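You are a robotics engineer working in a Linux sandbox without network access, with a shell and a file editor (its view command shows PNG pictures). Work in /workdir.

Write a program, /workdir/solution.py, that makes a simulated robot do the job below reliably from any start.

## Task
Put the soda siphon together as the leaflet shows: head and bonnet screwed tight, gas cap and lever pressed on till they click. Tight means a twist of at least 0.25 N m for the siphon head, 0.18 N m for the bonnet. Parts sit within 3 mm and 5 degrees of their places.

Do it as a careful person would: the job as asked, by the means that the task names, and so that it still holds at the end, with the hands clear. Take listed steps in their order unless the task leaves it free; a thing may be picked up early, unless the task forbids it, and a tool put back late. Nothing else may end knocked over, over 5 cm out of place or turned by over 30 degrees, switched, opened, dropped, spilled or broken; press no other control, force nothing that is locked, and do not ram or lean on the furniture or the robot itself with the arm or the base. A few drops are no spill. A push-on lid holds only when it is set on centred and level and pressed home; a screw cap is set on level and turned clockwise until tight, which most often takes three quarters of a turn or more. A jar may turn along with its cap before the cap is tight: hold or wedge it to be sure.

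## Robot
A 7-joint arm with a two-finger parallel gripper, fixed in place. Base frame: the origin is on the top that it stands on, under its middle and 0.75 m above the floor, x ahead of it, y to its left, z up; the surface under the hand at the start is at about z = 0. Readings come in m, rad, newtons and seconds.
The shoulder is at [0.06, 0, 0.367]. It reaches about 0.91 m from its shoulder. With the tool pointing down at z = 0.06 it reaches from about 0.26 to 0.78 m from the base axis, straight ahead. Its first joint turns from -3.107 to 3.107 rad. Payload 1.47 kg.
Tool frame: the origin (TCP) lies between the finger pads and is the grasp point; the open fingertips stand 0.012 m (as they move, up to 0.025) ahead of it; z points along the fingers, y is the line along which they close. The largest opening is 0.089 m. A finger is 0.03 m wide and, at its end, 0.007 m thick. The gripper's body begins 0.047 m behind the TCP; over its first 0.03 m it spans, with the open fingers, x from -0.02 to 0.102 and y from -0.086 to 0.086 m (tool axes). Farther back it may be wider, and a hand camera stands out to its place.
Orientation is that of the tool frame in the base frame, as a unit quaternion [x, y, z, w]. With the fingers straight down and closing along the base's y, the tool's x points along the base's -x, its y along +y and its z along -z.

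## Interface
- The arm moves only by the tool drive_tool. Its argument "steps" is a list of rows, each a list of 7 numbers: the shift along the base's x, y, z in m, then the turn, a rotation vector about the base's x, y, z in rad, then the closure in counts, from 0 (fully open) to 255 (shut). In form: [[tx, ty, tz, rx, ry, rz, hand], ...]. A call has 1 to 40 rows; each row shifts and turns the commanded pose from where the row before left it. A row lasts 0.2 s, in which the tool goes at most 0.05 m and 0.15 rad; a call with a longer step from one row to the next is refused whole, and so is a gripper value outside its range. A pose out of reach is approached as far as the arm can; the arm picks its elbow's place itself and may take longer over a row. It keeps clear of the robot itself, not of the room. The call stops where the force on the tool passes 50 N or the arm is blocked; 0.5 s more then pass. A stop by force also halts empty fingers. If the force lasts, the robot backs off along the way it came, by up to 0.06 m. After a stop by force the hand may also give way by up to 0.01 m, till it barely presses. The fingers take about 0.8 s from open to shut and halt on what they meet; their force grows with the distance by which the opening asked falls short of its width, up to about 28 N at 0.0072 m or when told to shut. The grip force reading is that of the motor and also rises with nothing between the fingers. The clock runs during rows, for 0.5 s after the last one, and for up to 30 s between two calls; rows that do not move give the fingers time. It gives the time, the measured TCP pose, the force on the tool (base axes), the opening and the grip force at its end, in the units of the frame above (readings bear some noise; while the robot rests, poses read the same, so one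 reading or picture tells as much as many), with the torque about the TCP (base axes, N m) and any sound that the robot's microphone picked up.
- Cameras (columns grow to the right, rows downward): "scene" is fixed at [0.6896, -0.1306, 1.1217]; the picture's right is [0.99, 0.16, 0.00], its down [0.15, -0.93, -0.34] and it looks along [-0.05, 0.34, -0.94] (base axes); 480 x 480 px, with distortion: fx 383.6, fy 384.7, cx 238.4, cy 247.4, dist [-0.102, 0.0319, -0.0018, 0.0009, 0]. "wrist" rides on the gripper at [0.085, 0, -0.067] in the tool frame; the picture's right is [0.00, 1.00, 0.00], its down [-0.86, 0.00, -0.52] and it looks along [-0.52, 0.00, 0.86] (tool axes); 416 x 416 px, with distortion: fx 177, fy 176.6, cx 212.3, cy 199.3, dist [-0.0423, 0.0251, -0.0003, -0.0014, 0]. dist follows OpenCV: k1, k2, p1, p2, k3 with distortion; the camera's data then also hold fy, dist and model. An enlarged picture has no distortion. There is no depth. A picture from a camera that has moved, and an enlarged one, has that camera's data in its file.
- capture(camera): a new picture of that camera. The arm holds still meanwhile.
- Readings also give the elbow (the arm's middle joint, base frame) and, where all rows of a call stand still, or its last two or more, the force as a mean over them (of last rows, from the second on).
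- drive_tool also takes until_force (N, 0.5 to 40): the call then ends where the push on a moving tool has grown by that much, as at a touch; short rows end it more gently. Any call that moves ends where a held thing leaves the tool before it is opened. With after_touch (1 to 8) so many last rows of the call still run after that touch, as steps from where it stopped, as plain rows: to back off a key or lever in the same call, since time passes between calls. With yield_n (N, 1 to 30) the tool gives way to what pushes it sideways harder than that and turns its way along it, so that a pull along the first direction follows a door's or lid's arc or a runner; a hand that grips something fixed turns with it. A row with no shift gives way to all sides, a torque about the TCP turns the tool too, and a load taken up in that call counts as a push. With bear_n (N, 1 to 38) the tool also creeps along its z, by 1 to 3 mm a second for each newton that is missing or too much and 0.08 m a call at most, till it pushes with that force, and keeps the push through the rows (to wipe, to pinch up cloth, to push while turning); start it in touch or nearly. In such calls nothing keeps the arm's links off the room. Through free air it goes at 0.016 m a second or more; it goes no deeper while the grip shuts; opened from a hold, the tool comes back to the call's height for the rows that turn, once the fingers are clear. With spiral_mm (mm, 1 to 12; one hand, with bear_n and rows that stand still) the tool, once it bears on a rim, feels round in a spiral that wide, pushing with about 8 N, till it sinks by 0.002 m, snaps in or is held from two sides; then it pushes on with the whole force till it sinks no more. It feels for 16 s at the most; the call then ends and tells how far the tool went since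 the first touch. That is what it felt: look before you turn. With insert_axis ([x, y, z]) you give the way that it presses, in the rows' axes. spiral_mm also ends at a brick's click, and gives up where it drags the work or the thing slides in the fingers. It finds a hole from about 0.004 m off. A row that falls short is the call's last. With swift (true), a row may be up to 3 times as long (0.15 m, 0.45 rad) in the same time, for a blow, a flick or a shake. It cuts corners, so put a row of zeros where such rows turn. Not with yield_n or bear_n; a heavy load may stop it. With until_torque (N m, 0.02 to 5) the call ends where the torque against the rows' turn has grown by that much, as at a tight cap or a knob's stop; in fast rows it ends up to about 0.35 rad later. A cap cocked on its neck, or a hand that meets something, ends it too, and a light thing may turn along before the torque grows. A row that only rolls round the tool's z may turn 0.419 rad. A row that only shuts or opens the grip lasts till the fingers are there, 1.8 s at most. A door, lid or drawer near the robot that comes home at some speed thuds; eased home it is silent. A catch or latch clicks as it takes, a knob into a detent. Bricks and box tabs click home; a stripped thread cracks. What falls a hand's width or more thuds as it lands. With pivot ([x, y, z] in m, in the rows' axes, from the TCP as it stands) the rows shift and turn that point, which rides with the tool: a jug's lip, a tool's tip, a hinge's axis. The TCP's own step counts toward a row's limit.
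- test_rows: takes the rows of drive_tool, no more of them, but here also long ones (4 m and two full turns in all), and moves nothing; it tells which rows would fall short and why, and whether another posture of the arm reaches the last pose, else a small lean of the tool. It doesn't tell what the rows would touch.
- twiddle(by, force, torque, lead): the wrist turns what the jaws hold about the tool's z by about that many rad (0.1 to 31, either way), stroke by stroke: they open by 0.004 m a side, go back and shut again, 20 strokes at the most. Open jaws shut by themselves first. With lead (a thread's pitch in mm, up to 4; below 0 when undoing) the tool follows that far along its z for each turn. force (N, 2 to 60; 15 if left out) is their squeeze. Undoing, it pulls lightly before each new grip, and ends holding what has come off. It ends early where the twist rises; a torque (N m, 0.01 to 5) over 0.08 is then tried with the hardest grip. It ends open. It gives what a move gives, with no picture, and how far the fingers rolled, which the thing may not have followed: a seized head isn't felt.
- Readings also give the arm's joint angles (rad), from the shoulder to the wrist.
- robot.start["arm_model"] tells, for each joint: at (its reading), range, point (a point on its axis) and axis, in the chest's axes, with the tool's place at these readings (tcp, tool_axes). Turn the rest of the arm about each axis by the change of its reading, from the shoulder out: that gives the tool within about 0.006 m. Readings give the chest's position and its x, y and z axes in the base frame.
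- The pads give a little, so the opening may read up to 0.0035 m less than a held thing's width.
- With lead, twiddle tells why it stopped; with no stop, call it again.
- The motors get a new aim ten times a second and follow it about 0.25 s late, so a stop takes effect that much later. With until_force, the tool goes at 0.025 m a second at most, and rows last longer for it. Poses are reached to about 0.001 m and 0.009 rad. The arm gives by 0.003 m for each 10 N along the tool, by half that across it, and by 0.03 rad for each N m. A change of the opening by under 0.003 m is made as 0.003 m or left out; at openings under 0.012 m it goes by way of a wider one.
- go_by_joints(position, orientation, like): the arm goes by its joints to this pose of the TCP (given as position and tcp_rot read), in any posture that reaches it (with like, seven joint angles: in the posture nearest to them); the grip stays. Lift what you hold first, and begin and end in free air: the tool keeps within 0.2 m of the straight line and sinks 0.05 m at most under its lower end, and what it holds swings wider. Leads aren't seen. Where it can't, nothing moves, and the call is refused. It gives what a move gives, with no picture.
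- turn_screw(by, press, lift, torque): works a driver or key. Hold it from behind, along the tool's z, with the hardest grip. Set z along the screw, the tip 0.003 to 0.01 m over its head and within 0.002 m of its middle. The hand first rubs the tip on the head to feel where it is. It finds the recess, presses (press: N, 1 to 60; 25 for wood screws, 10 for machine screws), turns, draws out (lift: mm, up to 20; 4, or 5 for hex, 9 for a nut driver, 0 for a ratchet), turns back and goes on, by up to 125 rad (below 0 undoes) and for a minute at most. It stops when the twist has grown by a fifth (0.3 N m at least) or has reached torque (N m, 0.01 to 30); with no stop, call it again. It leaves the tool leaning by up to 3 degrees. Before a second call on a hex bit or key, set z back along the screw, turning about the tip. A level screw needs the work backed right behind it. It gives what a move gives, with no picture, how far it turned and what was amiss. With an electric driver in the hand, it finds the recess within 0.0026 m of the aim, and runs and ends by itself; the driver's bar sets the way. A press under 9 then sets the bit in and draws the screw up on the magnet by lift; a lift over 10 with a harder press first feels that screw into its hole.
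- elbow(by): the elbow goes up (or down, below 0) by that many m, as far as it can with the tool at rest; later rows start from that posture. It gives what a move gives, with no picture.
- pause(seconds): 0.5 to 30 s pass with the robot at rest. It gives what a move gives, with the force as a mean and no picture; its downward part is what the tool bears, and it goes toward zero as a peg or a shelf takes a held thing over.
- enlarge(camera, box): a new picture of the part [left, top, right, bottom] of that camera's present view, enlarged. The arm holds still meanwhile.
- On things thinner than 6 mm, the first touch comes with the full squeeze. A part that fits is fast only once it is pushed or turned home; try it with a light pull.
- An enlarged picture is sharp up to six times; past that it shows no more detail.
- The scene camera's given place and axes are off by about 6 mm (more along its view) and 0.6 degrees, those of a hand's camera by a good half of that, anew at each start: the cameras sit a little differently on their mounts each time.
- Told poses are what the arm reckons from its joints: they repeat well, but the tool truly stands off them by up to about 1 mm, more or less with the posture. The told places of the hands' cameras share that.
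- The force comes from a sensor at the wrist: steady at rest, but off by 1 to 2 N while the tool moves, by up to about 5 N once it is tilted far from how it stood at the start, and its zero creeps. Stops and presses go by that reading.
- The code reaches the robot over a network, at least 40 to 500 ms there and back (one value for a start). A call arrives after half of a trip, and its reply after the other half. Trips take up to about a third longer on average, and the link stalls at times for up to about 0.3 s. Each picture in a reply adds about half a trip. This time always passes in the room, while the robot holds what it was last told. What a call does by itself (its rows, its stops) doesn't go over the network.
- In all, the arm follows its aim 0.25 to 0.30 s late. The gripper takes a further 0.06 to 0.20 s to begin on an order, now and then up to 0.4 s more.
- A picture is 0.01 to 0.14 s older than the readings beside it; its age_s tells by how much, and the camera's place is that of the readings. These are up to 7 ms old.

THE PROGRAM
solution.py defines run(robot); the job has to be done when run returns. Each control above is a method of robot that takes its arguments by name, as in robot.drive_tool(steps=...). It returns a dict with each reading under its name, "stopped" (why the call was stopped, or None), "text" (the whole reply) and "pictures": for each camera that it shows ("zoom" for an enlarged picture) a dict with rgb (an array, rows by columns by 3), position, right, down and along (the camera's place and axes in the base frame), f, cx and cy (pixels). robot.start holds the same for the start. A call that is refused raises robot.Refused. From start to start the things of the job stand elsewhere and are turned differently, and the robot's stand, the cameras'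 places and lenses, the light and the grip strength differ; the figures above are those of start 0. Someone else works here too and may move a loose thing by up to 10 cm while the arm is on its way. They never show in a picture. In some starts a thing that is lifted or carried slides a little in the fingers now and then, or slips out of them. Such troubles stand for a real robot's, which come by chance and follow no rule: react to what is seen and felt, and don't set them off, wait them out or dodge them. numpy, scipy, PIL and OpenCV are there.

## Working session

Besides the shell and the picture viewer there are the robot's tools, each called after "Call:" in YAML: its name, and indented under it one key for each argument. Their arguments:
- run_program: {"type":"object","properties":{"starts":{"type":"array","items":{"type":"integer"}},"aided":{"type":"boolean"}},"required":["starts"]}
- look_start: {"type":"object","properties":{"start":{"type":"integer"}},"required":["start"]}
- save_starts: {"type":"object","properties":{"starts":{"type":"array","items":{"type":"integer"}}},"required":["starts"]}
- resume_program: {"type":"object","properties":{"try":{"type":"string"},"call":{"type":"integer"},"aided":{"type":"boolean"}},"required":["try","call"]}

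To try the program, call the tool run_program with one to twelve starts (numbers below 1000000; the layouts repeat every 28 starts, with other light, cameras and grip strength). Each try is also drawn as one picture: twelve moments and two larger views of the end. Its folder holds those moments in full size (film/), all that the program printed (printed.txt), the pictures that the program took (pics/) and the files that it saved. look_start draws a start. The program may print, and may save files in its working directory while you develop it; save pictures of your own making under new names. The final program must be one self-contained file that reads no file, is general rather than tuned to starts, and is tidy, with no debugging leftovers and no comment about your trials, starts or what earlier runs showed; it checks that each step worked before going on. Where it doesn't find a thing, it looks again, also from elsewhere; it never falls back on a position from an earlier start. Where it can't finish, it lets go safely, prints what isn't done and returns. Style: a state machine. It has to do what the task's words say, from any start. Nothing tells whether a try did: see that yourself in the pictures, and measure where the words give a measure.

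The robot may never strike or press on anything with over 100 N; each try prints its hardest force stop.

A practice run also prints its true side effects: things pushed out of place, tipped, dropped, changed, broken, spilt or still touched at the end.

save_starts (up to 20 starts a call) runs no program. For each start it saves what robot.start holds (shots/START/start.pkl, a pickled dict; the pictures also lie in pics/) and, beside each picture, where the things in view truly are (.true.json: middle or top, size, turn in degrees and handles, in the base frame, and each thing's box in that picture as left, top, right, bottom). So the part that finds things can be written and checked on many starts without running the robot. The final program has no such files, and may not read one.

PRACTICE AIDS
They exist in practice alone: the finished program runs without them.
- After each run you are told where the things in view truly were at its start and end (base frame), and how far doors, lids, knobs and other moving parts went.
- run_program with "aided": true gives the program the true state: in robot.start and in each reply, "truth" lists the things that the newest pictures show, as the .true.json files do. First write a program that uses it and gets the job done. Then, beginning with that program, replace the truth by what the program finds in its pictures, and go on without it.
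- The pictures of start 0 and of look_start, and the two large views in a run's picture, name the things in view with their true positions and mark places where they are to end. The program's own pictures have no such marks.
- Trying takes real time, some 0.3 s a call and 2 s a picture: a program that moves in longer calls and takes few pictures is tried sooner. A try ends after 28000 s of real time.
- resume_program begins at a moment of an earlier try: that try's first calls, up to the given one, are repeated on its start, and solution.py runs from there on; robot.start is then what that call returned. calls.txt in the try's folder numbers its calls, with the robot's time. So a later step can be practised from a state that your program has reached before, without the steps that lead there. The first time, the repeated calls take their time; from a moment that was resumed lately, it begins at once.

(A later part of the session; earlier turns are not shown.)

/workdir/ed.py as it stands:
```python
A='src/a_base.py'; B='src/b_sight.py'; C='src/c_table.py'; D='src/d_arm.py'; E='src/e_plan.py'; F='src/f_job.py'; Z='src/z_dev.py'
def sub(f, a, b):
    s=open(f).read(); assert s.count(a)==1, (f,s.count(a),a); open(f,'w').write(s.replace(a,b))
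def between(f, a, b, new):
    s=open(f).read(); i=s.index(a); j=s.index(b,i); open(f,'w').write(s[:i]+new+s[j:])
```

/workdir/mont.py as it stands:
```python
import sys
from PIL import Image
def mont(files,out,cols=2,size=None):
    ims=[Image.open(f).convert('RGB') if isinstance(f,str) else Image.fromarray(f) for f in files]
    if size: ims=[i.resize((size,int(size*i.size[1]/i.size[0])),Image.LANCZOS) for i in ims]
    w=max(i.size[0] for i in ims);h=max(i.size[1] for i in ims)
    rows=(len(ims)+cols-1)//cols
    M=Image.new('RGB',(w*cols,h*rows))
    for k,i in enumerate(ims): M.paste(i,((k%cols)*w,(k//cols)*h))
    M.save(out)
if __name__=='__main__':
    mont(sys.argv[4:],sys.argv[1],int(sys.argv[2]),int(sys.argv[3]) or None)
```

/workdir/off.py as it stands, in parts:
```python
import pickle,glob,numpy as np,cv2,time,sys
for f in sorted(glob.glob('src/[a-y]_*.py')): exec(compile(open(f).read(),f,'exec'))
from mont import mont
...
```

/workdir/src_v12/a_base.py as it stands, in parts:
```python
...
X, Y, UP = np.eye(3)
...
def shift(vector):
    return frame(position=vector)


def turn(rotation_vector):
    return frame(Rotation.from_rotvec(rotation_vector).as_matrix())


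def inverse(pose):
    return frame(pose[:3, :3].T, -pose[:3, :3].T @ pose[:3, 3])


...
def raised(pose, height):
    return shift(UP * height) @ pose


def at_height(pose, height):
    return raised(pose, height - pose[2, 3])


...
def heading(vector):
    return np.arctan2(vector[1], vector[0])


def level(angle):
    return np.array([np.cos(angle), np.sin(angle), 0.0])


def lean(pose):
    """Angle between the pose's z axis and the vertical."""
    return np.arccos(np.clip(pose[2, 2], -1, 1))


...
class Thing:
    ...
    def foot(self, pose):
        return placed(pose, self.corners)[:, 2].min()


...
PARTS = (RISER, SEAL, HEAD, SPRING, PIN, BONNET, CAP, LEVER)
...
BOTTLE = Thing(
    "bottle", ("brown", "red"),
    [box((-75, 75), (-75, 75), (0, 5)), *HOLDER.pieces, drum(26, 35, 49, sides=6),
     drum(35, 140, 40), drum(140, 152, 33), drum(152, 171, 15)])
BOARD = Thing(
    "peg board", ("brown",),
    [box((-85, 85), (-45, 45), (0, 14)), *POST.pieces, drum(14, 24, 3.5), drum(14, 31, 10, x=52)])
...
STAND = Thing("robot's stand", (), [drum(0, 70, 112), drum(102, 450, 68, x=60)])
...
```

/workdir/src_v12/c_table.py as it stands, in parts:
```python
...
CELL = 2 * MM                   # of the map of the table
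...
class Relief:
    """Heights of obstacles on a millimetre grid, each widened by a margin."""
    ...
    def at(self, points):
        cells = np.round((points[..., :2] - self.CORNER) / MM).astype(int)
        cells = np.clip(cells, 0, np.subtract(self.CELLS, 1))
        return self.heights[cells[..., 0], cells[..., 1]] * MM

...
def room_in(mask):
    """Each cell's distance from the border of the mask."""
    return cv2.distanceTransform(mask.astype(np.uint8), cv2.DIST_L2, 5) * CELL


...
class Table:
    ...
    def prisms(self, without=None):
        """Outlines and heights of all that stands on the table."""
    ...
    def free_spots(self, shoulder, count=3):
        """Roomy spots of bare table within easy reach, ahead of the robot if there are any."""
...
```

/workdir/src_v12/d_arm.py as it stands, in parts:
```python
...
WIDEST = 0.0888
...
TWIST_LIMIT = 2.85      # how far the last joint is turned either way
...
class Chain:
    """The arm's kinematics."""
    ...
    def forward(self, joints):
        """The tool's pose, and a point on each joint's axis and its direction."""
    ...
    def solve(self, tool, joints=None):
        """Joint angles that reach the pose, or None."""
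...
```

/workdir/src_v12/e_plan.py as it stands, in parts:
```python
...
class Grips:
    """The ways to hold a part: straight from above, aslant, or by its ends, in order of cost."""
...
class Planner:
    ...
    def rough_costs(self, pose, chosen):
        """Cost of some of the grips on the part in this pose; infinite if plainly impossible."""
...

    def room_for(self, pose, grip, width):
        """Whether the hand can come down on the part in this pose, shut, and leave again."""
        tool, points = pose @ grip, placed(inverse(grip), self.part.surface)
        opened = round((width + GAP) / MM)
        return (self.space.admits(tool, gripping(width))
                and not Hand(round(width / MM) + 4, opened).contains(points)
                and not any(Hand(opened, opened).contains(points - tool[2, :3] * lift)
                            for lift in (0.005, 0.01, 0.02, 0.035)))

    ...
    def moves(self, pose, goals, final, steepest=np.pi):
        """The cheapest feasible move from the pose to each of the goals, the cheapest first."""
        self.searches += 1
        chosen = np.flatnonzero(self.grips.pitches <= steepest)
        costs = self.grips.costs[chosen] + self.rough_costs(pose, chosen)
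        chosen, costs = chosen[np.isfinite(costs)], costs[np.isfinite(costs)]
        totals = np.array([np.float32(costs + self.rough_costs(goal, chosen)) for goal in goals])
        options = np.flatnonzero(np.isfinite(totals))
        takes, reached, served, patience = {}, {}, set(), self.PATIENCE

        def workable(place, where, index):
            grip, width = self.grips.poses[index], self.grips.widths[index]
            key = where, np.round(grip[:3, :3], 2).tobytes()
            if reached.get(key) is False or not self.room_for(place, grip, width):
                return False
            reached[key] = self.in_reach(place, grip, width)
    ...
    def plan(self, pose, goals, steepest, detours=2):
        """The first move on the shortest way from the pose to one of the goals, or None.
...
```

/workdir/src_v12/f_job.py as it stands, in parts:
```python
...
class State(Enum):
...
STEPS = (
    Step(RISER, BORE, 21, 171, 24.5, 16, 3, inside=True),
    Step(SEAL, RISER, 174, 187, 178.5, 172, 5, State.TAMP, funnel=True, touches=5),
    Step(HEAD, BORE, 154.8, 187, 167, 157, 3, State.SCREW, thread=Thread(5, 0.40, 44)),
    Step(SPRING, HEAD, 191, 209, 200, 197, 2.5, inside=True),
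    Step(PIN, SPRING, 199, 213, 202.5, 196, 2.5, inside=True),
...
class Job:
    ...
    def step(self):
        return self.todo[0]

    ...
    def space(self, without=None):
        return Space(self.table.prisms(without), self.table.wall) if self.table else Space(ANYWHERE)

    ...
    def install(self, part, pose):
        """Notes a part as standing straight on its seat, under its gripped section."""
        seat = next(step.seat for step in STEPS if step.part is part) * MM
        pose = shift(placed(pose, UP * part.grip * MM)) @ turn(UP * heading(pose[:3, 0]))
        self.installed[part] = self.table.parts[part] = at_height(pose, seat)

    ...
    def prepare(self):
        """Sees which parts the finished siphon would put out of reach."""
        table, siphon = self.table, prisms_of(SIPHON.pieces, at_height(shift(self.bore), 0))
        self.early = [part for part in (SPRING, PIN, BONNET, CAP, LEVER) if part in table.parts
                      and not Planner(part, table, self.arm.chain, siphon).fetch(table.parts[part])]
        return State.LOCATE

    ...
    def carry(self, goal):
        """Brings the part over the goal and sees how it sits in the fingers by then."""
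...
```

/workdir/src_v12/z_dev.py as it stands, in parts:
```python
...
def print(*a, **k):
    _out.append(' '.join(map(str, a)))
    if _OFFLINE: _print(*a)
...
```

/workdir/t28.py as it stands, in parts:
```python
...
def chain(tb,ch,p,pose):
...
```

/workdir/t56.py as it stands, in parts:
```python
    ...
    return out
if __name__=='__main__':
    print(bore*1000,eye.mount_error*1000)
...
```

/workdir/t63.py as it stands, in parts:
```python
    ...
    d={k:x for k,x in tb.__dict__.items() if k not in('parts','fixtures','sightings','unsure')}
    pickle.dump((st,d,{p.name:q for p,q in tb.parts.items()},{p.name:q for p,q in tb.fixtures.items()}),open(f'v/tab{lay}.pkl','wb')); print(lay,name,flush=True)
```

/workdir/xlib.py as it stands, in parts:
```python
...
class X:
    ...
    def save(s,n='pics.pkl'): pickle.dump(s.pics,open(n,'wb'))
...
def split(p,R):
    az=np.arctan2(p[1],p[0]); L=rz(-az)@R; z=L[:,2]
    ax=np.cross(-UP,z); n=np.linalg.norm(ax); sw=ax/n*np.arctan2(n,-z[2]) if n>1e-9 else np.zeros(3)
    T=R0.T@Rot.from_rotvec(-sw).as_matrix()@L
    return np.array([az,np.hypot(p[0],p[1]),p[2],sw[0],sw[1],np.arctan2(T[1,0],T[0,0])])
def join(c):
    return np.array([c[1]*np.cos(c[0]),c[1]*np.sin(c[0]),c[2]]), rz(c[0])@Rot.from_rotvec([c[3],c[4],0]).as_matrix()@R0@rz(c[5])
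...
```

```bash
cd /workdir && cat off.py; cat > t65.py <<'EOF'
# offline planning of whole jobs on the saved tables; carry heights and exposure
import sys,glob,pickle,time,types
srcdir=sys.argv[1]
code=''.join(open(f).read() for f in sorted(glob.glob(srcdir+'/[a-y]_*.py')))
m=types.ModuleType('sol'); sys.modules['sol']=m; exec(compile(code,'sol','exec'),m.__dict__); globals().update({k:v for k,v in m.__dict__.items() if not k.startswith('__')})
np.set_printoptions(precision=0,suppress=True,linewidth=170)
class Fake(Arm):
    def __init__(s,start):
        s.chain=Chain(start); s.state={'opening':WIDEST,'stopped':None,'text':''}; s.path=[]; s.asked=WIDEST
    pose=property(lambda s:s._pose); joints=property(lambda s:s._joints)
    def put(s,p): s._pose=p; s._joints=s.chain.solve(p); s.path=[]
    def glide(s,goal,pace=0.04,**o):
        n=int(np.linalg.norm((goal-s._pose)[:3,3])/min(pace,0.03))+1
        s.path+=list(np.linspace(s._pose[:3,3],goal[:3,3],n+1)[1:])
        j=s.chain.solve(goal,s._joints); s._pose=goal; s._joints=s._joints if j is None else j
    def swing(s,a,b):
        n=int(np.abs(b-a).max()/0.08)+1
        s.path+=[s.chain.forward(j)[0][:3,3] for j in np.linspace(a,b,n+1)[1:]]
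        s._joints=b; s._pose=s.chain.forward(b)[0]
rng=np.random.default_rng(0); N=rng.normal(size=(2000,2))
def risk(p):
    e=p[:2]+N*(0.015+0.38*p[2]); r=np.hypot(e[:,0]-0.06,e[:,1])
    return np.mean((r>0.83)|((e[:,0]<0.13)&(e[:,0]>-0.16)&(e[:,1]<0.21)&(e[:,1]>-0.13)))
def load(lay):
    st,d,parts,fix=pickle.load(open(f'v/tab{lay}.pkl','rb'))
    tb=object.__new__(Table); tb.__dict__.update({k:v for k,v in d.items() if k not in('ground','screens')})
    byname={t.name:t for t in (*PARTS,STAND,BOTTLE,BOARD)}
    tb.parts={byname[k]:v for k,v in parts.items()}; tb.fixtures={byname[k]:v for k,v in fix.items()}
    job=object.__new__(Job); job.arm=Fake(st); job.table=tb; job.bore=tb.bore; job.todo=list(STEPS); job.installed={}; job.effort=0; job.doubted=[]; job.setbacks=0
    job.regard=lambda:None; job.mind_hold=lambda:None
    return job
class U(pickle.Unpickler):
    def find_class(s,mod,name): return globals()[name] if name=='Relief' else super().find_class(mod,name)
pickle.load=lambda f:U(f).load()
def play(lay):
    job=load(lay); tb=job.table; arm=job.arm; job.prepare(); tot=0; out=[]
    while job.todo:
        part=job.part; t=time.process_time()
        try: s=job.plan()
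        except Setback as e: print(lay,part.name,'FAIL',e); return
        t=time.process_time()-t
        if s is State.LOCATE: continue
        mv=job.move; pose=tb.parts[part]; arm.put(pose@mv.grip); arm.state['opening']=mv.width; job.held=inverse(mv.grip); goal=mv.goal
        if mv.final and job.step.thread: goal=goal@turn(UP*(arm.chain.solve(goal@mv.grip)[6]+TWIST_LIMIT))
        try: job.carry(goal)
        except Setback as e: print(lay,part.name,'CARRY FAIL',e); return
        P=np.array(arm.path); rk=np.mean([risk(p) for p in P]); tot+=rk
        g=Grips(part); i=np.abs(g.poses-mv.grip).reshape(len(g.poses),-1).max(axis=1).argmin()
        tilts=[round(np.degrees(np.arccos(-(p@mv.grip)[2,2].clip(-1,1)))) for p in (pose,goal)]
        out.append((lay,part.name,mv.final,P[:,2].max(),np.linalg.norm(np.diff(P,axis=0),axis=1).sum(),rk,g.costs[i],t))
        if not mv.final or rk>.08: print(f'{lay:2d} {part.name:12s} {"final" if mv.final else "     "}',pose[:2,3]*1000,goal[:2,3]*1000,f'top {P[:,2].max()*1000:.0f} len {out[-1][4]*1000:.0f} risk {rk:.3f} grip {g.costs[i]:.2f} tilt {tilts} t {t:.0f}',flush=True)
        if mv.final: job.install(part,goal); job.todo.pop(0); job.effort=0
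        else:
            down=goal[:3,:3].T@-UP; best=max(part.rests,key=lambda r:np.dot(r,down)/np.linalg.norm(r))
            if lean(goal)<0.6 and best[2]==-1: goal=at_height(shift(goal[:3,3])@turn(UP*heading(goal[:3,0])),0)
            else: goal=raised(goal,-part.foot(goal))
            tb.parts[part]=goal; job.early=job.early[1:]
    return out
if __name__=='__main__':
    lays=[int(a) for a in sys.argv[2:]] or sorted(int(f[5:-4]) for f in glob.glob('v/tab[0-9]*.pkl'))
    R=sum((play(l) or [] for l in lays),[])
    for fin in (False,True):
        r=[x[3:] for x in R if x[2]==fin]; print('final' if fin else 'aside',len(r),'top,len,risk,grip,t',np.round(np.mean(r,axis=0),3).tolist(),'sum risk',round(np.sum(r,axis=0)[2],3))
EOF
cat t63a.txt t63b.txt; python3 t65.py src_v12 12 4 24
```

```text
import pickle,glob,numpy as np,cv2,time,sys
for f in sorted(glob.glob('src/[a-y]_*.py')): exec(compile(open(f).read(),f,'exec'))
from mont import mont
np.set_printoptions(precision=1,suppress=True,linewidth=170)
def data(s):
    f=glob.glob(f'runs/018_start{s}/pics.pkl') or glob.glob(f'runs/017_start{s}/pics.pkl')
    return pickle.load(open(f[0],'rb'))
def truepose(part,t):
    c=np.array(t['centre']); yaw=np.radians(t['yaw']+90)
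    if part is HEAD and t['tilt']>45:
        ax=level(np.radians(t['yaw']-90)); Xd=-np.cross(UP,ax)*np.cos(.19)+UP*np.sin(.19)
        R=np.array([Xd,np.cross(ax,Xd),ax]).T; return frame(R,c-R@[-.01,0,.027]+[0,0,0])
    R=turn(UP*yaw)
    if t['tilt']>45: R=R@turn(Y*np.radians(-t['tilt']))
    off={'siphon head':[-.01,0,.027],'soda lever':[.018,0,.0205]}.get(part.name,[0,0,part.middle[2]])
    return frame(R[:3,:3],c-R[:3,:3]@off)
def draw(view,items,crop=None):
    im=np.clip(view.rgb,0,255).astype(np.uint8).copy()
    for thing,pose in items:
        if pose is None: continue
        p,n=outline(thing,pose,view)
        for u in view.project(placed(pose,p)): cv2.circle(im,tuple(np.round(u*16).astype(int)),10,(0,255,0),-1,cv2.LINE_AA,4)
    return im
12 057_start96
4 057_start88
24 057_start80
22 057_start106
25 057_start53
1 057_start113
12 riser tube   final [ 751. -191.] [ 500. -145.] top 385 len 413 risk 0.132 grip 0.75 tilt [15, 15] t 1
12 siphon head        [390.  61.] [612.  86.] top 185 len 438 risk 0.000 grip 0.37 tilt [47, 45] t 2
 4 siphon head        [  -7. -343.] [459. -41.] top 302 len 854 risk 0.017 grip 0.23 tilt [30, 60] t 2
24 soda lever         [828. 306.] [369. 450.] top 353 len 788 risk 0.045 grip 0.58 tilt [44, 45] t 1
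24 siphon head        [671. 268.] [466.  34.] top 172 len 484 risk 0.000 grip 0.16 tilt [19, 65] t 2
24 valve spring FAIL there is no way to take it
aside 2 top,len,risk,grip,t [0.244, 0.646, 0.008, 0.302, 1.769] sum risk 0.017
final 16 top,len,risk,grip,t [0.324, 0.408, 0.014, -0.778, 0.874] sum risk 0.228
```

```bash
cd /workdir && cat runs/057_start80/printed.txt; grep -n "spring" runs/057_start80/dev.txt | cut -c1-200 | head -30; cat src/z_dev.py | head -80
```

```text
valve spring, LOCATE: it is not where it was seen
The siphon is put together.
calls 645 t=1182 cpu 122
5:    riser tube [248.6 270.3] e2 | neck seal [329.9 120.7] e1 | siphon head [699.2 271.8] e2 | valve spring [612.3 411. ] e508 | valve pin [640.  114.3] e1 | bonnet [808.4 171.8] e1 | gas cap [588.9 
7:    early ['valve spring', 'soda lever']
8:[56 t=68] locate valve spring
10:valve spring, LOCATE: it is not where it was seen
11:[64 t=110] recover valve spring
12:[64 t=110] survey valve spring
13:    riser tube [248.6 270.4] e2 | neck seal [329.9 120.7] e1 | siphon head [698.8 271.8] e1 | valve spring [130.1 241.1] e4 | valve pin [639.7 114.5] e1 | bonnet [808.  171.8] e1 | gas cap [588.4 -
14:[97 t=168] locate valve spring
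16:[105 t=183] plan valve spring
18:[105 t=183] pick valve spring
21:[113 t=199] set_down valve spring
104:[363 t=671] locate valve spring
106:[369 t=684] plan valve spring
108:[369 t=684] pick valve spring
111:[376 t=695] place valve spring
114:[388 t=710] let_go valve spring
115:[391 t=713] check valve spring
117:    check valve spring sup 0.66 moved [ 0.  -0.4  0.6] yaw 0.3 err [-0.1 -0.3  0.6] lean 0.0/0


# ============================================================ development hooks (not in the final file)
import pickle as _pickle, time as _time
np.set_printoptions(precision=1, suppress=True, linewidth=170)
_truth, _log, _out, _print = {}, [], [], print
def print(*a, **k):
    _out.append(' '.join(map(str, a)))
    if _OFFLINE: _print(*a)
_OFFLINE = False
def _true(part):
    t = _truth.get(part.name)
    if t is None: return None
    c=np.array(t['centre']); yaw=np.radians(t['yaw']+90)
    if part is HEAD and t['tilt']>45:
        ax=level(np.radians(t['yaw']-90)); Xd=-np.cross(UP,ax)*np.cos(.19)+UP*np.sin(.19)
        R=np.array([Xd,np.cross(ax,Xd),ax]).T; return frame(R,c-R@[-.01,0,.027])
    R=turn(UP*yaw)
    if t['tilt']>45: R=R@turn(Y*np.radians(-t['tilt']))
    off={'siphon head':[-.01,0,.027],'soda lever':[.018,0,.0205]}.get(part.name,[0,0,part.middle[2]])
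    return frame(R[:3,:3],c-R[:3,:3]@off)
def _cmp(part, pose):
    tp = _true(part)
    if tp is None or pose is None: return ''
    d = (placed(pose, part.middle) - placed(tp, part.middle)) * 1000
    s = f'err {d} lean {np.degrees(lean(pose)):.1f}/{_truth[part.name]["tilt"]}'
    if not part.round: s += f' yaw {np.degrees(turn_between(tp, pose)[2]):.1f}'
    return s
class _Proxy:
    def __init__(s, robot): s.r, s.start, s.Refused, s.n, s.t = robot, robot.start, robot.Refused, 0, 0
    def __getattr__(s, name):
        def call(**k):
            try: r = getattr(s.r, name)(**k)
            except s.Refused as e:
                _log.append((name, k, ('refused', str(e)))); s.n += 1; print(f'      refused {name} {e}'); raise
            s.n += 1; s.t = r.get('time', s.t)
            for t in r.get('truth', []) or []: _truth[t['name']] = t
            _log.append((name, k, {**r, 'pictures': {c: {a: b for a, b in p.items() if a != 'rgb'} for c, p in r.get('pictures', {}).items()}}))
            if r.get('heard'): print(f'      heard {r["heard"]} at call {s.n}')
            if s.fuse and name != 'enlarge':
                s.fuse -= 1
                if not s.fuse: return s.drop()
            return r
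        return call
    fuse = 0
    def drop(s):
        arm = _JOB[0].arm; s.fuse = 0
        print(f'    CHAOS drop at {arm.pose[:3, 3] * 1000}')
        s.drive_tool(steps=[[0] * 6 + [255 * (1 - (_JOB[0].move.width + .004) / WIDEST)]] * 6)
        r = s.drive_tool(steps=[[0] * 6 + [min(255, 255 * (1 - arm.asked / WIDEST))]] * 4)
        return dict(r, stopped='the held thing left the tool')
_fit, _recognise, _fits = fit, recognise, []
def fit(thing, guess, views, *a, **k):
    r = _fit(thing, guess, views, *a, **k); _fits.append((thing, guess, r)); return r
def recognise(thing, *a, **k):
    r = _recognise(thing, *a, **k); _fits.append((thing, None, (r[1], r[0]))); return r
def _wrap(cls, name, after):
    f = getattr(cls, name)
    def g(self, *a, **k):
        _fits.clear(); r = None
        try: r = f(self, *a, **k); return r
        finally:
            try: after(self, r, *a)
            except Exception as e: print('dev', name, repr(e))
    setattr(cls, name, g)
def _state(name):
    f = getattr(Job, name)
    def g(self):
        print(f'[{self.arm.robot.n} t={self.arm.robot.t:.0f}] {name} {self.part.name}', flush=True)
        if _time.process_time() > 4000: raise RuntimeError('cpu watchdog')
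        return f(self)
    setattr(Job, name, g)
def _tilt(p): return round(np.degrees(np.pi - lean(p)))
def _last(j, what):
    if _fits:
        th, guess, (pose, sup) = _fits[-1]
        print(f'    {what} sup {sup:.2f}', '' if guess is None else f'moved {(placed(pose, th.middle) - placed(guess, th.middle)) * 1000}', _cmp(th, pose))
def _regard(j, r):
    th, guess, _ = _fits[0]; pose = j.carried
    print(f'    held sups {[round(float(f[2][1]), 2) for f in _fits]} open {j.arm.opening * 1000:.1f} moved {(placed(pose, th.middle) - placed(guess, th.middle)) * 1000} before: {_cmp(th, guess)} after: {_cmp(th, pose)}')
```

```bash
cd /workdir && sleep 420; cat t63a.txt t63b.txt
```

```text
12 057_start96
4 057_start88
24 057_start80
22 057_start106
057_start102 missing
16 056_start100
26 049_start26
20 043_start104
043_start102 missing
14 039_start98
10 038_start94
8 038_start92
6 038_start90
2 037_start86
0 037_start84
18 036_start74
25 057_start53
1 057_start113
27 057_start111
5 056_start89
3 056_start59
19 055_start47
043_start79 missing
21 043_start105
17 043_start101
15 039_start99
13 039_start97
038_start95 missing
9 038_start93
7 038_start91
037_start79 missing
036_start79 missing
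033_start51 missing
23 030_start23
11 029_start39
```

```bash
cd /workdir && (python3 t65.py src_v12 $(seq 0 13) > o_old_a.txt 2>&1 & python3 t65.py src_v12 $(seq 14 27) > o_old_b.txt 2>&1; wait); cat o_old_a.txt o_old_b.txt
```

```text
 0 soda lever         [875. 194.] [619. -12.] top 153 len 394 risk 0.039 grip 0.58 tilt [44, 45] t 0
 0 siphon head        [728. 110.] [465. 349.] top 371 len 767 risk 0.021 grip 0.23 tilt [32, 60] t 2
 0 bonnet             [802. 272.] [454.  39.] top 218 len 715 risk 0.008 grip 0.04 tilt [46, 45] t 1
 1 riser tube   final [ 689. -368.] [ 450. -295.] top 392 len 403 risk 0.141 grip 0.76 tilt [15, 15] t 1
 1 siphon head        [ 244. -343.] [573. -93.] top 411 len 921 risk 0.011 grip 0.65 tilt [50, 45] t 2
 2 siphon head        [339. 297.] [208. 373.] top 167 len 381 risk 0.000 grip 0.23 tilt [23, 75] t 2
 2 bonnet             [264.  48.] [203. 366.] top 322 len 729 risk 0.037 grip 0.15 tilt [30, 30] t 1
 2 soda lever         [174. -65.] [390. 432.] top 271 len 1168 risk 0.057 grip 0.27 tilt [45, 45] t 1
 3 siphon head        [629. 353.] [458.  50.] top 171 len 646 risk 0.004 grip 0.22 tilt [18, 76] t 2
 3 soda lever         [750. 246.] [435.  36.] top 111 len 402 risk 0.000 grip 0.26 tilt [30, 30] t 1
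 4 siphon head        [  -7. -343.] [459. -41.] top 302 len 854 risk 0.017 grip 0.23 tilt [30, 60] t 1
 5 soda lever         [727. 334.] [581. -92.] top 146 len 570 risk 0.001 grip 0.40 tilt [15, 15] t 0
 5 neck seal          [363. 285.] [447.  47.] top 137 len 372 risk 0.000 grip 0.47 tilt [10, 0] t 10
 5 neck seal          [447.  47.] [457. 381.] top 214 len 573 risk 0.000 grip 0.81 tilt [30, 60] t 1
 5 siphon head        [591. 309.] [456.  43.] top 287 len 771 risk 0.014 grip 0.21 tilt [23, 75] t 1
 6 siphon head        [565. 104.] [616. -56.] top 127 len 265 risk 0.000 grip 0.21 tilt [16, 75] t 1
 6 bonnet             [829. 170.] [399. 333.] top 218 len 866 risk 0.068 grip 0.04 tilt [45, 45] t 1
 7 gas cap            [819. 265.] [606. -71.] top 101 len 457 risk 0.034 grip 0.74 tilt [45, 45] t 1
 7 siphon head        [712. 269.] [319. 305.] top 251 len 705 risk 0.001 grip 0.65 tilt [48, 45] t 1
 8 siphon head        [765. 173.] [ 606. -116.] top 209 len 616 risk 0.002 grip 0.33 tilt [63, 30] t 1
 8 bonnet             [549. 296.] [408. 425.] top 89 len 230 risk 0.000 grip 0.04 tilt [14, 15] t 1
 9 neck seal          [814. 223.] [432. 269.] top 298 len 802 risk 0.051 grip 1.07 tilt [45, 45] t 1
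 9 siphon head        [ 296. -211.] [423. 269.] top 285 len 816 risk 0.011 grip 0.23 tilt [31, 60] t 2
 9 bonnet             [155. -82.] [432. 269.] top 281 len 893 risk 0.089 grip 0.36 tilt [31, 30] t 1
 9 soda lever         [232.  26.] [441. 284.] top 112 len 358 risk 0.000 grip 0.27 tilt [45, 45] t 1
10 siphon head        [567. 317.] [268. 489.] top 304 len 761 risk 0.009 grip 0.21 tilt [15, 75] t 1
10 bonnet             [684. 358.] [606.   1.] top 63 len 388 risk 0.000 grip 0.04 tilt [16, 15] t 1
11 riser tube   final [677. 331.] [526. 181.] top 391 len 374 risk 0.125 grip 0.75 tilt [15, 15] t 2
11 neck seal          [723. 421.] [359. 309.] top 104 len 451 risk 0.018 grip 0.87 tilt [28, 33] t 2
11 neck seal          [359. 309.] [395. 437.] top 99 len 301 risk 0.000 grip 0.81 tilt [30, 60] t 1
11 siphon head        [483.  24.] [355. 304.] top 171 len 531 risk 0.000 grip 0.37 tilt [46, 45] t 2
11 valve spring       [507. 272.] [363. 309.] top 61 len 174 risk 0.000 grip 0.96 tilt [61, 30] t 2
11 soda lever         [266. 129.] [375. 328.] top 215 len 438 risk 0.011 grip 0.26 tilt [30, 30] t 2
12 riser tube   final [ 751. -191.] [ 500. -145.] top 385 len 413 risk 0.132 grip 0.75 tilt [15, 15] t 2
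12 siphon head        [390.  61.] [612.  86.] top 185 len 438 risk 0.000 grip 0.37 tilt [47, 45] t 2
13 siphon head        [830. 263.] [562. -79.] top 171 len 511 risk 0.016 grip 0.65 tilt [49, 45] t 1
aside 33 top,len,risk,grip,t [0.201, 0.584, 0.016, 0.4, 1.558] sum risk 0.516
final 112 top,len,risk,grip,t [0.332, 0.417, 0.014, -0.894, 0.855] sum risk 1.581
14 riser tube   final [ 712. -375.] [ 450. -294.] top 385 len 431 risk 0.197 grip 0.81 tilt [30, 30] t 1
14 siphon head        [ 286. -349.] [492. -26.] top 249 len 633 risk 0.000 grip 0.23 tilt [25, 75] t 1
15 siphon head        [ 723. -216.] [457. 203.] top 452 len 1135 risk 0.029 grip 0.16 tilt [20, 65] t 2
15 gas cap            [ 692. -355.] [ 395. -271.] top 58 len 323 risk 0.000 grip 0.46 tilt [15, 15] t 1
16 riser tube   final [204. 179.] [500. 244.] top 383 len 489 risk 0.098 grip 0.81 tilt [30, 30] t 2
16 siphon head        [853. 147.] [578. -23.] top 98 len 331 risk 0.005 grip 0.20 tilt [61, 30] t 1
17 riser tube   final [500. 526.] [385. 251.] top 400 len 464 risk 0.104 grip 0.75 tilt [15, 15] t 2
17 siphon head        [228. 402.] [229. 531.] top 137 len 256 risk 0.000 grip 0.21 tilt [19, 46] t 3
17 soda lever         [242. 114.] [566.  84.] top 146 len 434 risk 0.001 grip 0.40 tilt [15, 15] t 1
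18 valve spring       [428.  31.] [ 394. -279.] top 323 len 722 risk 0.003 grip 0.60 tilt [15, 15] t 1
18 neck seal          [184. -38.] [488. 345.] top 226 len 730 risk 0.073 grip 1.06 tilt [30, 30] t 1
18 siphon head        [ 721. -365.] [ 502. -318.] top 172 len 407 risk 0.000 grip 0.20 tilt [60, 30] t 1
18 soda lever         [628. -13.] [ 377. -279.] top 67 len 391 risk 0.000 grip -1.00 tilt [0, 0] t 1
19 gas cap            [734. 255.] [224. 415.] top 188 len 806 risk 0.013 grip 0.46 tilt [15, 15] t 1
19 siphon head        [777. 358.] [613. -33.] top 179 len 549 risk 0.015 grip 0.23 tilt [20, 46] t 2
19 bonnet             [765. 125.] [452.  -7.] top 65 len 353 risk 0.000 grip 0.04 tilt [15, 15] t 2
19 soda lever         [602. 375.] [443.   8.] top 317 len 881 risk 0.024 grip -1.00 tilt [0, 0] t 1
20 siphon head        [671. 339.] [581. -17.] top 327 len 856 risk 0.004 grip 0.23 tilt [26, 75] t 1
20 soda lever         [790. 135.] [422. 392.] top 191 len 699 risk 0.009 grip 0.26 tilt [30, 30] t 1
21 siphon head        [668. 156.] [464.  39.] top 212 len 512 risk 0.000 grip 0.20 tilt [60, 30] t 2
21 soda lever         [662. 417.] [167. 536.] top 186 len 763 risk 0.010 grip 0.40 tilt [15, 15] t 1
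22 siphon head        [ 161. -255.] [ 473. -351.] top 333 len 747 risk 0.002 grip 0.37 tilt [46, 45] t 2
22 soda lever         [ 251. -130.] [ 491. -335.] top 338 len 741 risk 0.026 grip 0.66 tilt [30, 30] t 2
23 riser tube   final [181. 176.] [450. 295.] top 416 len 470 risk 0.125 grip 0.81 tilt [30, 30] t 2
23 siphon head        [572. 380.] [526.  45.] top 105 len 410 risk 0.000 grip 0.15 tilt [5, 4] t 4
23 siphon head        [526.  45.] [459.  -9.] top 131 len 236 risk 0.000 grip 0.40 tilt [30, 60] t 1
24 soda lever         [828. 306.] [369. 450.] top 353 len 788 risk 0.045 grip 0.58 tilt [44, 45] t 1
24 siphon head        [671. 268.] [466.  34.] top 172 len 484 risk 0.000 grip 0.16 tilt [19, 65] t 2
24 valve spring FAIL there is no way to take it
25 siphon head        [683. 352.] [222. 532.] top 251 len 819 risk 0.015 grip 0.22 tilt [30, 77] t 2
26 neck seal          [142. 223.] [ 40. 391.] top 161 len 366 risk 0.079 grip 1.06 tilt [30, 30] t 1
26 siphon head        [573. 203.] [458.  96.] top 207 len 443 risk 0.000 grip 0.21 tilt [18, 75] t 2
26 valve spring       [182. 376.] [459.  86.] top 298 len 1053 risk 0.001 grip 0.91 tilt [39, 45] t 3
26 bonnet             [810. 179.] [324. 287.] top 382 len 986 risk 0.017 grip 0.05 tilt [30, 30] t 1
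26 gas cap            [543. 340.] [450.  91.] top 281 len 601 risk 0.003 grip 0.45 tilt [15, 15] t 1
27 soda lever         [805. 356.] [593. 111.] top 97 len 383 risk 0.067 grip 0.71 tilt [45, 45] t 0
27 siphon head        [630. 402.] [518.  15.] top 172 len 456 risk 0.000 grip 0.20 tilt [61, 30] t 2
aside 30 top,len,risk,grip,t [0.212, 0.601, 0.013, 0.291, 1.362] sum risk 0.397
final 104 top,len,risk,grip,t [0.336, 0.434, 0.012, -0.825, 0.822] sum risk 1.292
```

```bash
cd /workdir && ls runs/059_start134/film; awk '$1>=118 && $1<=175' runs/059_start134/calls.txt | tr '\n' ';'; python3 - <<'EOF'
import json,glob,numpy as np
np.set_printoptions(precision=0,suppress=True)
for f in sorted(glob.glob('runs/059_start134/pics/*.json'),key=lambda f:int(f.split('/')[-1].split('_')[0])):
    n=int(f.split('/')[-1].split('_')[0])
    if 130<n<190: j=json.load(open(f)); print(f.split('/')[-1],np.array(j['position'])*1000)
EOF
```

```text
00_0s.png
01_54s.png
02_141s.png
03_219s.png
04_356s.png
05_594s.png
06_941s.png
07_1197s.png
08_1508s.png
09_1864s.png
10_2298s.png
11_2720s.png
118 198.4 s drive_tool;119 201.0 s drive_tool;120 204.2 s drive_tool;121 205.2 s drive_tool;122 206.5 s drive_tool;123 207.5 s drive_tool;124 208.6 s drive_tool;125 212.1 s drive_tool;126 213.1 s drive_tool;127 214.5 s drive_tool;128 215.8 s drive_tool;129 216.6 s drive_tool;130 217.8 s drive_tool;131 218.9 s drive_tool;132 222.3 s drive_tool;133 223.2 s drive_tool;134 225.0 s drive_tool;135 227.4 s go_by_joints;136 227.5 s enlarge;137 230.8 s go_by_joints;138 230.9 s enlarge;139 234.2 s go_by_joints;140 234.3 s enlarge;141 236.2 s go_by_joints;142 236.2 s enlarge;143 239.5 s go_by_joints;144 239.6 s enlarge;145 242.9 s go_by_joints;146 243.0 s enlarge;147 248.0 s go_by_joints;148 249.3 s go_by_joints;149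 249.4 s enlarge;150 251.1 s drive_tool;151 254.2 s drive_tool;152 255.2 s drive_tool;153 256.5 s drive_tool;154 257.5 s drive_tool;155 258.6 s drive_tool;156 260.6 s drive_tool;157 262.0 s go_by_joints;158 263.4 s go_by_joints;159 264.8 s go_by_joints;160 266.9 s go_by_joints;161 268.1 s drive_tool;162 270.2 s drive_tool;163 271.1 s drive_tool;164 272.6 s drive_tool;165 274.5 s go_by_joints;166 276.0 s go_by_joints;167 276.1 s enlarge;168 276.3 s enlarge;169 276.4 s enlarge;170 279.2 s go_by_joints;171 279.3 s enlarge;172 279.4 s enlarge;173 279.6 s enlarge;174 282.4 s go_by_joints;175 282.4 s enlarge;136_zoom.json [ 350. -381.  310.]
160_zoom.json [ 379. -214.  339.]
163_zoom.json [ 407. -361.  339.]
165_zoom.json [ 266. -312.  339.]
167_zoom.json [  53. -242.  279.]
169_zoom.json [ 154. -354.  279.]
171_zoom.json [ 200. -211.  279.]
175_zoom.json [ 115. -288.  200.]
```

```bash
cd /workdir && cat > t66.py <<'EOF'
import sys; sys.argv=[sys.argv[0],'src']
from t65 import *
from mont import mont
ims=[]
for lay in (0,1,2,5,9,15,22,26):
    job=load(lay); tb=job.table; sh=job.arm.chain.shoulder
    R=Relief(tb.prisms(),0).at(tb.grid)
    room=room_in(tb.bare&(R==0))
    im=np.zeros((*R.shape,3),np.uint8); im[...,1]=np.clip(room/0.15*200,0,255); im[...,0]=np.clip(R/0.28*255,0,255)+(R>0)*0; im[...,2]=(R>0)*160
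    reach=np.linalg.norm((tb.grid-sh)[...,:2],axis=2); im[(abs(reach-.39)<.001)|(abs(reach-.55)<.001)|(abs(reach-.83)<.001)]=128
    for i,s in enumerate(tb.free_spots(sh,99)):
        c=np.round((s-tb.grid[0,0])[:2]/CELL).astype(int); cv2.putText(im,f'{i}:{room[tuple(c)]*1000:.0f}',(int(c[1])-3,int(c[0])),0,0.45,(255,255,255),1)
        cv2.circle(im,(int(c[1]),int(c[0])),2,(255,255,0),-1)
    cv2.putText(im,str(lay),(5,25),0,0.9,(255,255,255),2)
    ims.append(cv2.resize(im,(450,450),interpolation=cv2.INTER_AREA))
from PIL import Image
Image.fromarray(np.vstack([np.hstack(ims[:4]),np.hstack(ims[4:])])).save('m.png')
EOF
python3 t66.py
```

```text
(no output)
```

View /workdir/m.png

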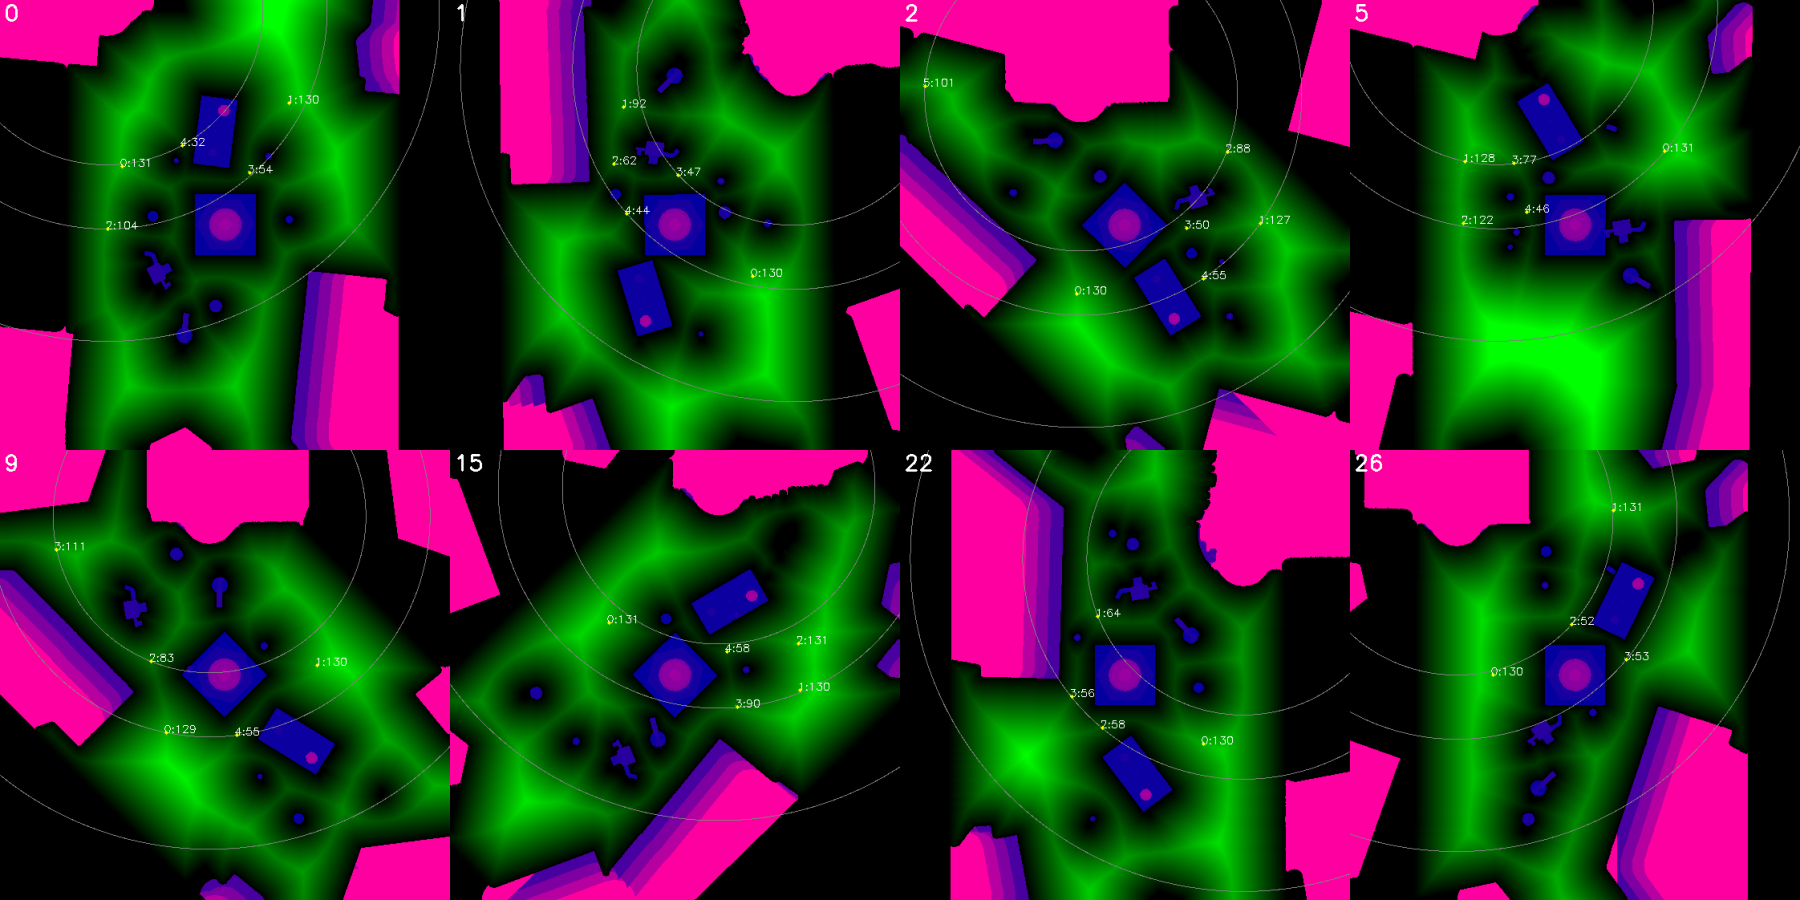

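```bash
cd /workdir && python3 - <<'EOF'
from ed import *
sub(E,'''    def room_for(self, pose, grip, width):''','''    def way_cost(self, pose, goal):
        """A short way over low things is better: a part that falls from high up rolls far."""
        way = np.linspace(pose[:3, 3], goal[:3, 3], 40)
        swath = way[:, None] + [0.07 * level(side) for side in np.arange(8) * np.pi / 4]
        return np.linalg.norm(way[-1] - way[0]) + 4 * self.space.way.at(swath).max()

    def room_for(self, pose, grip, width):''')
sub(E,'''        totals = np.array([np.float32(costs + self.rough_costs(goal, chosen)) for goal in goals])
''','''        totals = np.array([self.rough_costs(goal, chosen) + costs + self.way_cost(pose, goal)
                           for goal in goals], np.float32)
''')
EOF
(python3 t65.py src $(seq 0 13) > o_new_a.txt 2>&1 & python3 t65.py src $(seq 14 27) > o_new_b.txt 2>&1; wait); cat o_new_a.txt o_new_b.txt | grep -v "riser"
```

```text
 0 soda lever         [875. 194.] [625.  12.] top 153 len 453 risk 0.040 grip 0.58 tilt [44, 45] t 0
 0 siphon head        [728. 110.] [463.  39.] top 260 len 547 risk 0.009 grip 0.23 tilt [32, 60] t 2
 0 bonnet             [802. 272.] [454.  39.] top 218 len 715 risk 0.008 grip 0.04 tilt [46, 45] t 1
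 1 siphon head        [ 244. -343.] [ 160. -415.] top 131 len 231 risk 0.000 grip 0.65 tilt [50, 45] t 2
 2 siphon head        [339. 297.] [208. 373.] top 167 len 381 risk 0.000 grip 0.23 tilt [23, 75] t 2
 2 bonnet             [264.  48.] [203. 366.] top 282 len 764 risk 0.035 grip 0.15 tilt [30, 30] t 2
 2 soda lever         [174. -65.] [540. -10.] top 191 len 556 risk 0.012 grip 0.27 tilt [45, 45] t 1
 3 siphon head        [629. 353.] [458.  50.] top 171 len 646 risk 0.004 grip 0.22 tilt [18, 76] t 2
 3 soda lever         [750. 246.] [465.  54.] top 111 len 413 risk 0.000 grip 0.26 tilt [30, 30] t 1
 4 siphon head        [  -7. -343.] [ 359. -451.] top 171 len 510 risk 0.000 grip 0.23 tilt [30, 60] t 2
 5 soda lever         [727. 334.] [432. 410.] top 187 len 445 risk 0.026 grip 0.40 tilt [15, 15] t 0
 5 neck seal          [363. 285.] [262. 395.] top 58 len 161 risk 0.000 grip 0.47 tilt [10, 0] t 11
 5 neck seal          [262. 395.] [597. -83.] top 294 len 1008 risk 0.002 grip 0.81 tilt [30, 60] t 1
 5 siphon head        [591. 309.] [267. 401.] top 127 len 481 risk 0.000 grip 0.21 tilt [23, 75] t 1
 6 siphon head        [565. 104.] [502. -19.] top 127 len 272 risk 0.000 grip 0.21 tilt [16, 75] t 2
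 6 bonnet             [829. 170.] [609. -51.] top 138 len 446 risk 0.026 grip 0.04 tilt [45, 45] t 1
 7 gas cap            [819. 265.] [606. -71.] top 101 len 457 risk 0.034 grip 0.74 tilt [45, 45] t 1
 7 siphon head        [712. 269.] [233. 415.] top 291 len 822 risk 0.004 grip 0.65 tilt [48, 45] t 1
 8 siphon head        [765. 173.] [ 606. -106.] top 143 len 515 risk 0.002 grip 0.33 tilt [63, 30] t 1
 8 bonnet             [549. 296.] [408. 425.] top 89 len 229 risk 0.000 grip 0.04 tilt [14, 15] t 1
 9 neck seal          [814. 223.] [ 600. -107.] top 98 len 563 risk 0.025 grip 1.07 tilt [45, 45] t 1
 9 siphon head        [ 296. -211.] [ 422. -136.] top 112 len 215 risk 0.000 grip 0.65 tilt [49, 45] t 2
 9 bonnet             [155. -82.] [ 422. -145.] top 160 len 450 risk 0.062 grip 0.36 tilt [31, 30] t 1
 9 soda lever         [232.  26.] [414. 269.] top 72 len 323 risk 0.000 grip 0.27 tilt [45, 45] t 1
10 siphon head        [567. 317.] [614.  -3.] top 247 len 538 risk 0.000 grip 0.21 tilt [15, 75] t 1
10 bonnet             [684. 358.] [606.   1.] top 103 len 428 risk 0.000 grip 0.04 tilt [16, 15] t 1
11 neck seal          [723. 421.] [365. 312.] top 184 len 593 risk 0.071 grip 0.87 tilt [28, 33] t 2
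11 neck seal          [365. 312.] [257. 337.] top 80 len 368 risk 0.000 grip 0.81 tilt [30, 60] t 1
11 siphon head        [483.  24.] [430. -99.] top 171 len 354 risk 0.000 grip 0.37 tilt [46, 45] t 2
11 valve spring       [507. 272.] [363. 309.] top 61 len 174 risk 0.000 grip 0.96 tilt [61, 30] t 2
11 soda lever         [266. 129.] [358. 298.] top 111 len 297 risk 0.000 grip 0.26 tilt [30, 30] t 2
12 siphon head        [390.  61.] [595.  81.] top 183 len 470 risk 0.000 grip 0.37 tilt [47, 45] t 2
13 siphon head        [830. 263.] [562. -79.] top 171 len 511 risk 0.016 grip 0.65 tilt [49, 45] t 1
aside 33 top,len,risk,grip,t [0.156, 0.465, 0.011, 0.412, 1.68] sum risk 0.376
final 112 top,len,risk,grip,t [0.333, 0.422, 0.014, -0.894, 0.892] sum risk 1.603
14 siphon head        [ 286. -349.] [492. -26.] top 249 len 633 risk 0.000 grip 0.23 tilt [25, 75] t 2
15 siphon head        [ 723. -216.] [ 403. -276.] top 172 len 451 risk 0.000 grip 0.16 tilt [20, 65] t 2
15 gas cap            [ 692. -355.] [ 395. -271.] top 98 len 364 risk 0.000 grip 0.46 tilt [15, 15] t 1
16 siphon head        [853. 147.] [594. -23.] top 132 len 552 risk 0.017 grip 0.20 tilt [61, 30] t 1
17 siphon head        [228. 402.] [225. 514.] top 177 len 299 risk 0.000 grip 0.21 tilt [19, 46] t 4
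17 soda lever         [242. 114.] [234. 508.] top 307 len 731 risk 0.031 grip 0.40 tilt [15, 15] t 1
18 valve spring       [428.  31.] [ 394. -279.] top 283 len 676 risk 0.002 grip 0.60 tilt [15, 15] t 1
18 neck seal          [184. -38.] [ 502. -327.] top 182 len 594 risk 0.063 grip 1.06 tilt [30, 30] t 1
18 siphon head        [ 721. -365.] [ 510. -331.] top 172 len 305 risk 0.001 grip 0.20 tilt [60, 30] t 1
18 soda lever         [628. -13.] [338. 393.] top 267 len 897 risk 0.003 grip -1.00 tilt [0, 0] t 1
19 gas cap            [734. 255.] [608. -25.] top 89 len 339 risk 0.000 grip 0.46 tilt [15, 15] t 1
19 siphon head        [777. 358.] [400. 212.] top 459 len 944 risk 0.033 grip 0.23 tilt [20, 46] t 2
19 bonnet             [765. 125.] [452.  -7.] top 63 len 350 risk 0.000 grip 0.04 tilt [15, 15] t 2
20 siphon head        [671. 339.] [380. 218.] top 372 len 710 risk 0.019 grip 0.23 tilt [26, 75] t 1
20 soda lever         [790. 135.] [592. -18.] top 151 len 381 risk 0.002 grip 0.26 tilt [30, 30] t 1
21 siphon head        [668. 156.] [464.  48.] top 212 len 537 risk 0.000 grip 0.20 tilt [60, 30] t 2
21 soda lever         [662. 417.] [472.  44.] top 106 len 460 risk 0.000 grip 0.40 tilt [15, 15] t 1
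22 siphon head        [ 161. -255.] [ 204. -372.] top 171 len 270 risk 0.000 grip 0.37 tilt [46, 45] t 2
22 soda lever         [ 251. -130.] [505. -99.] top 62 len 302 risk 0.000 grip 0.66 tilt [30, 30] t 2
23 siphon head        [572. 380.] [565.  83.] top 105 len 363 risk 0.000 grip 0.15 tilt [5, 4] t 4
23 siphon head        [565.  83.] [458.  -2.] top 212 len 535 risk 0.000 grip 0.20 tilt [60, 30] t 1
24 soda lever         [828. 306.] [458.  57.] top 154 len 692 risk 0.046 grip 0.58 tilt [44, 45] t 1
24 siphon head        [671. 268.] [562.  82.] top 212 len 411 risk 0.000 grip 0.16 tilt [19, 65] t 2
24 valve spring FAIL there is no way to take it
25 siphon head        [683. 352.] [227. 515.] top 228 len 725 risk 0.040 grip 0.22 tilt [30, 77] t 2
26 neck seal          [142. 223.] [324. 287.] top 161 len 349 risk 0.075 grip 1.06 tilt [30, 30] t 1
26 siphon head        [573. 203.] [458.  96.] top 207 len 443 risk 0.000 grip 0.21 tilt [18, 75] t 1
26 valve spring       [182. 376.] [459.  97.] top 264 len 982 risk 0.001 grip 0.91 tilt [39, 45] t 3
26 bonnet             [810. 179.] [450.  91.] top 102 len 430 risk 0.002 grip 0.05 tilt [30, 30] t 1
26 gas cap            [543. 340.] [324. 287.] top 249 len 598 risk 0.002 grip 0.45 tilt [15, 15] t 1
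27 soda lever         [805. 356.] [610. 111.] top 137 len 421 risk 0.082 grip 0.71 tilt [45, 45] t 0
27 siphon head        [630. 402.] [390. 441.] top 336 len 634 risk 0.007 grip 0.20 tilt [61, 30] t 2
aside 29 top,len,risk,grip,t [0.197, 0.527, 0.013, 0.328, 1.538] sum risk 0.38
final 104 top,len,risk,grip,t [0.335, 0.426, 0.012, -0.825, 0.871] sum risk 1.285
```

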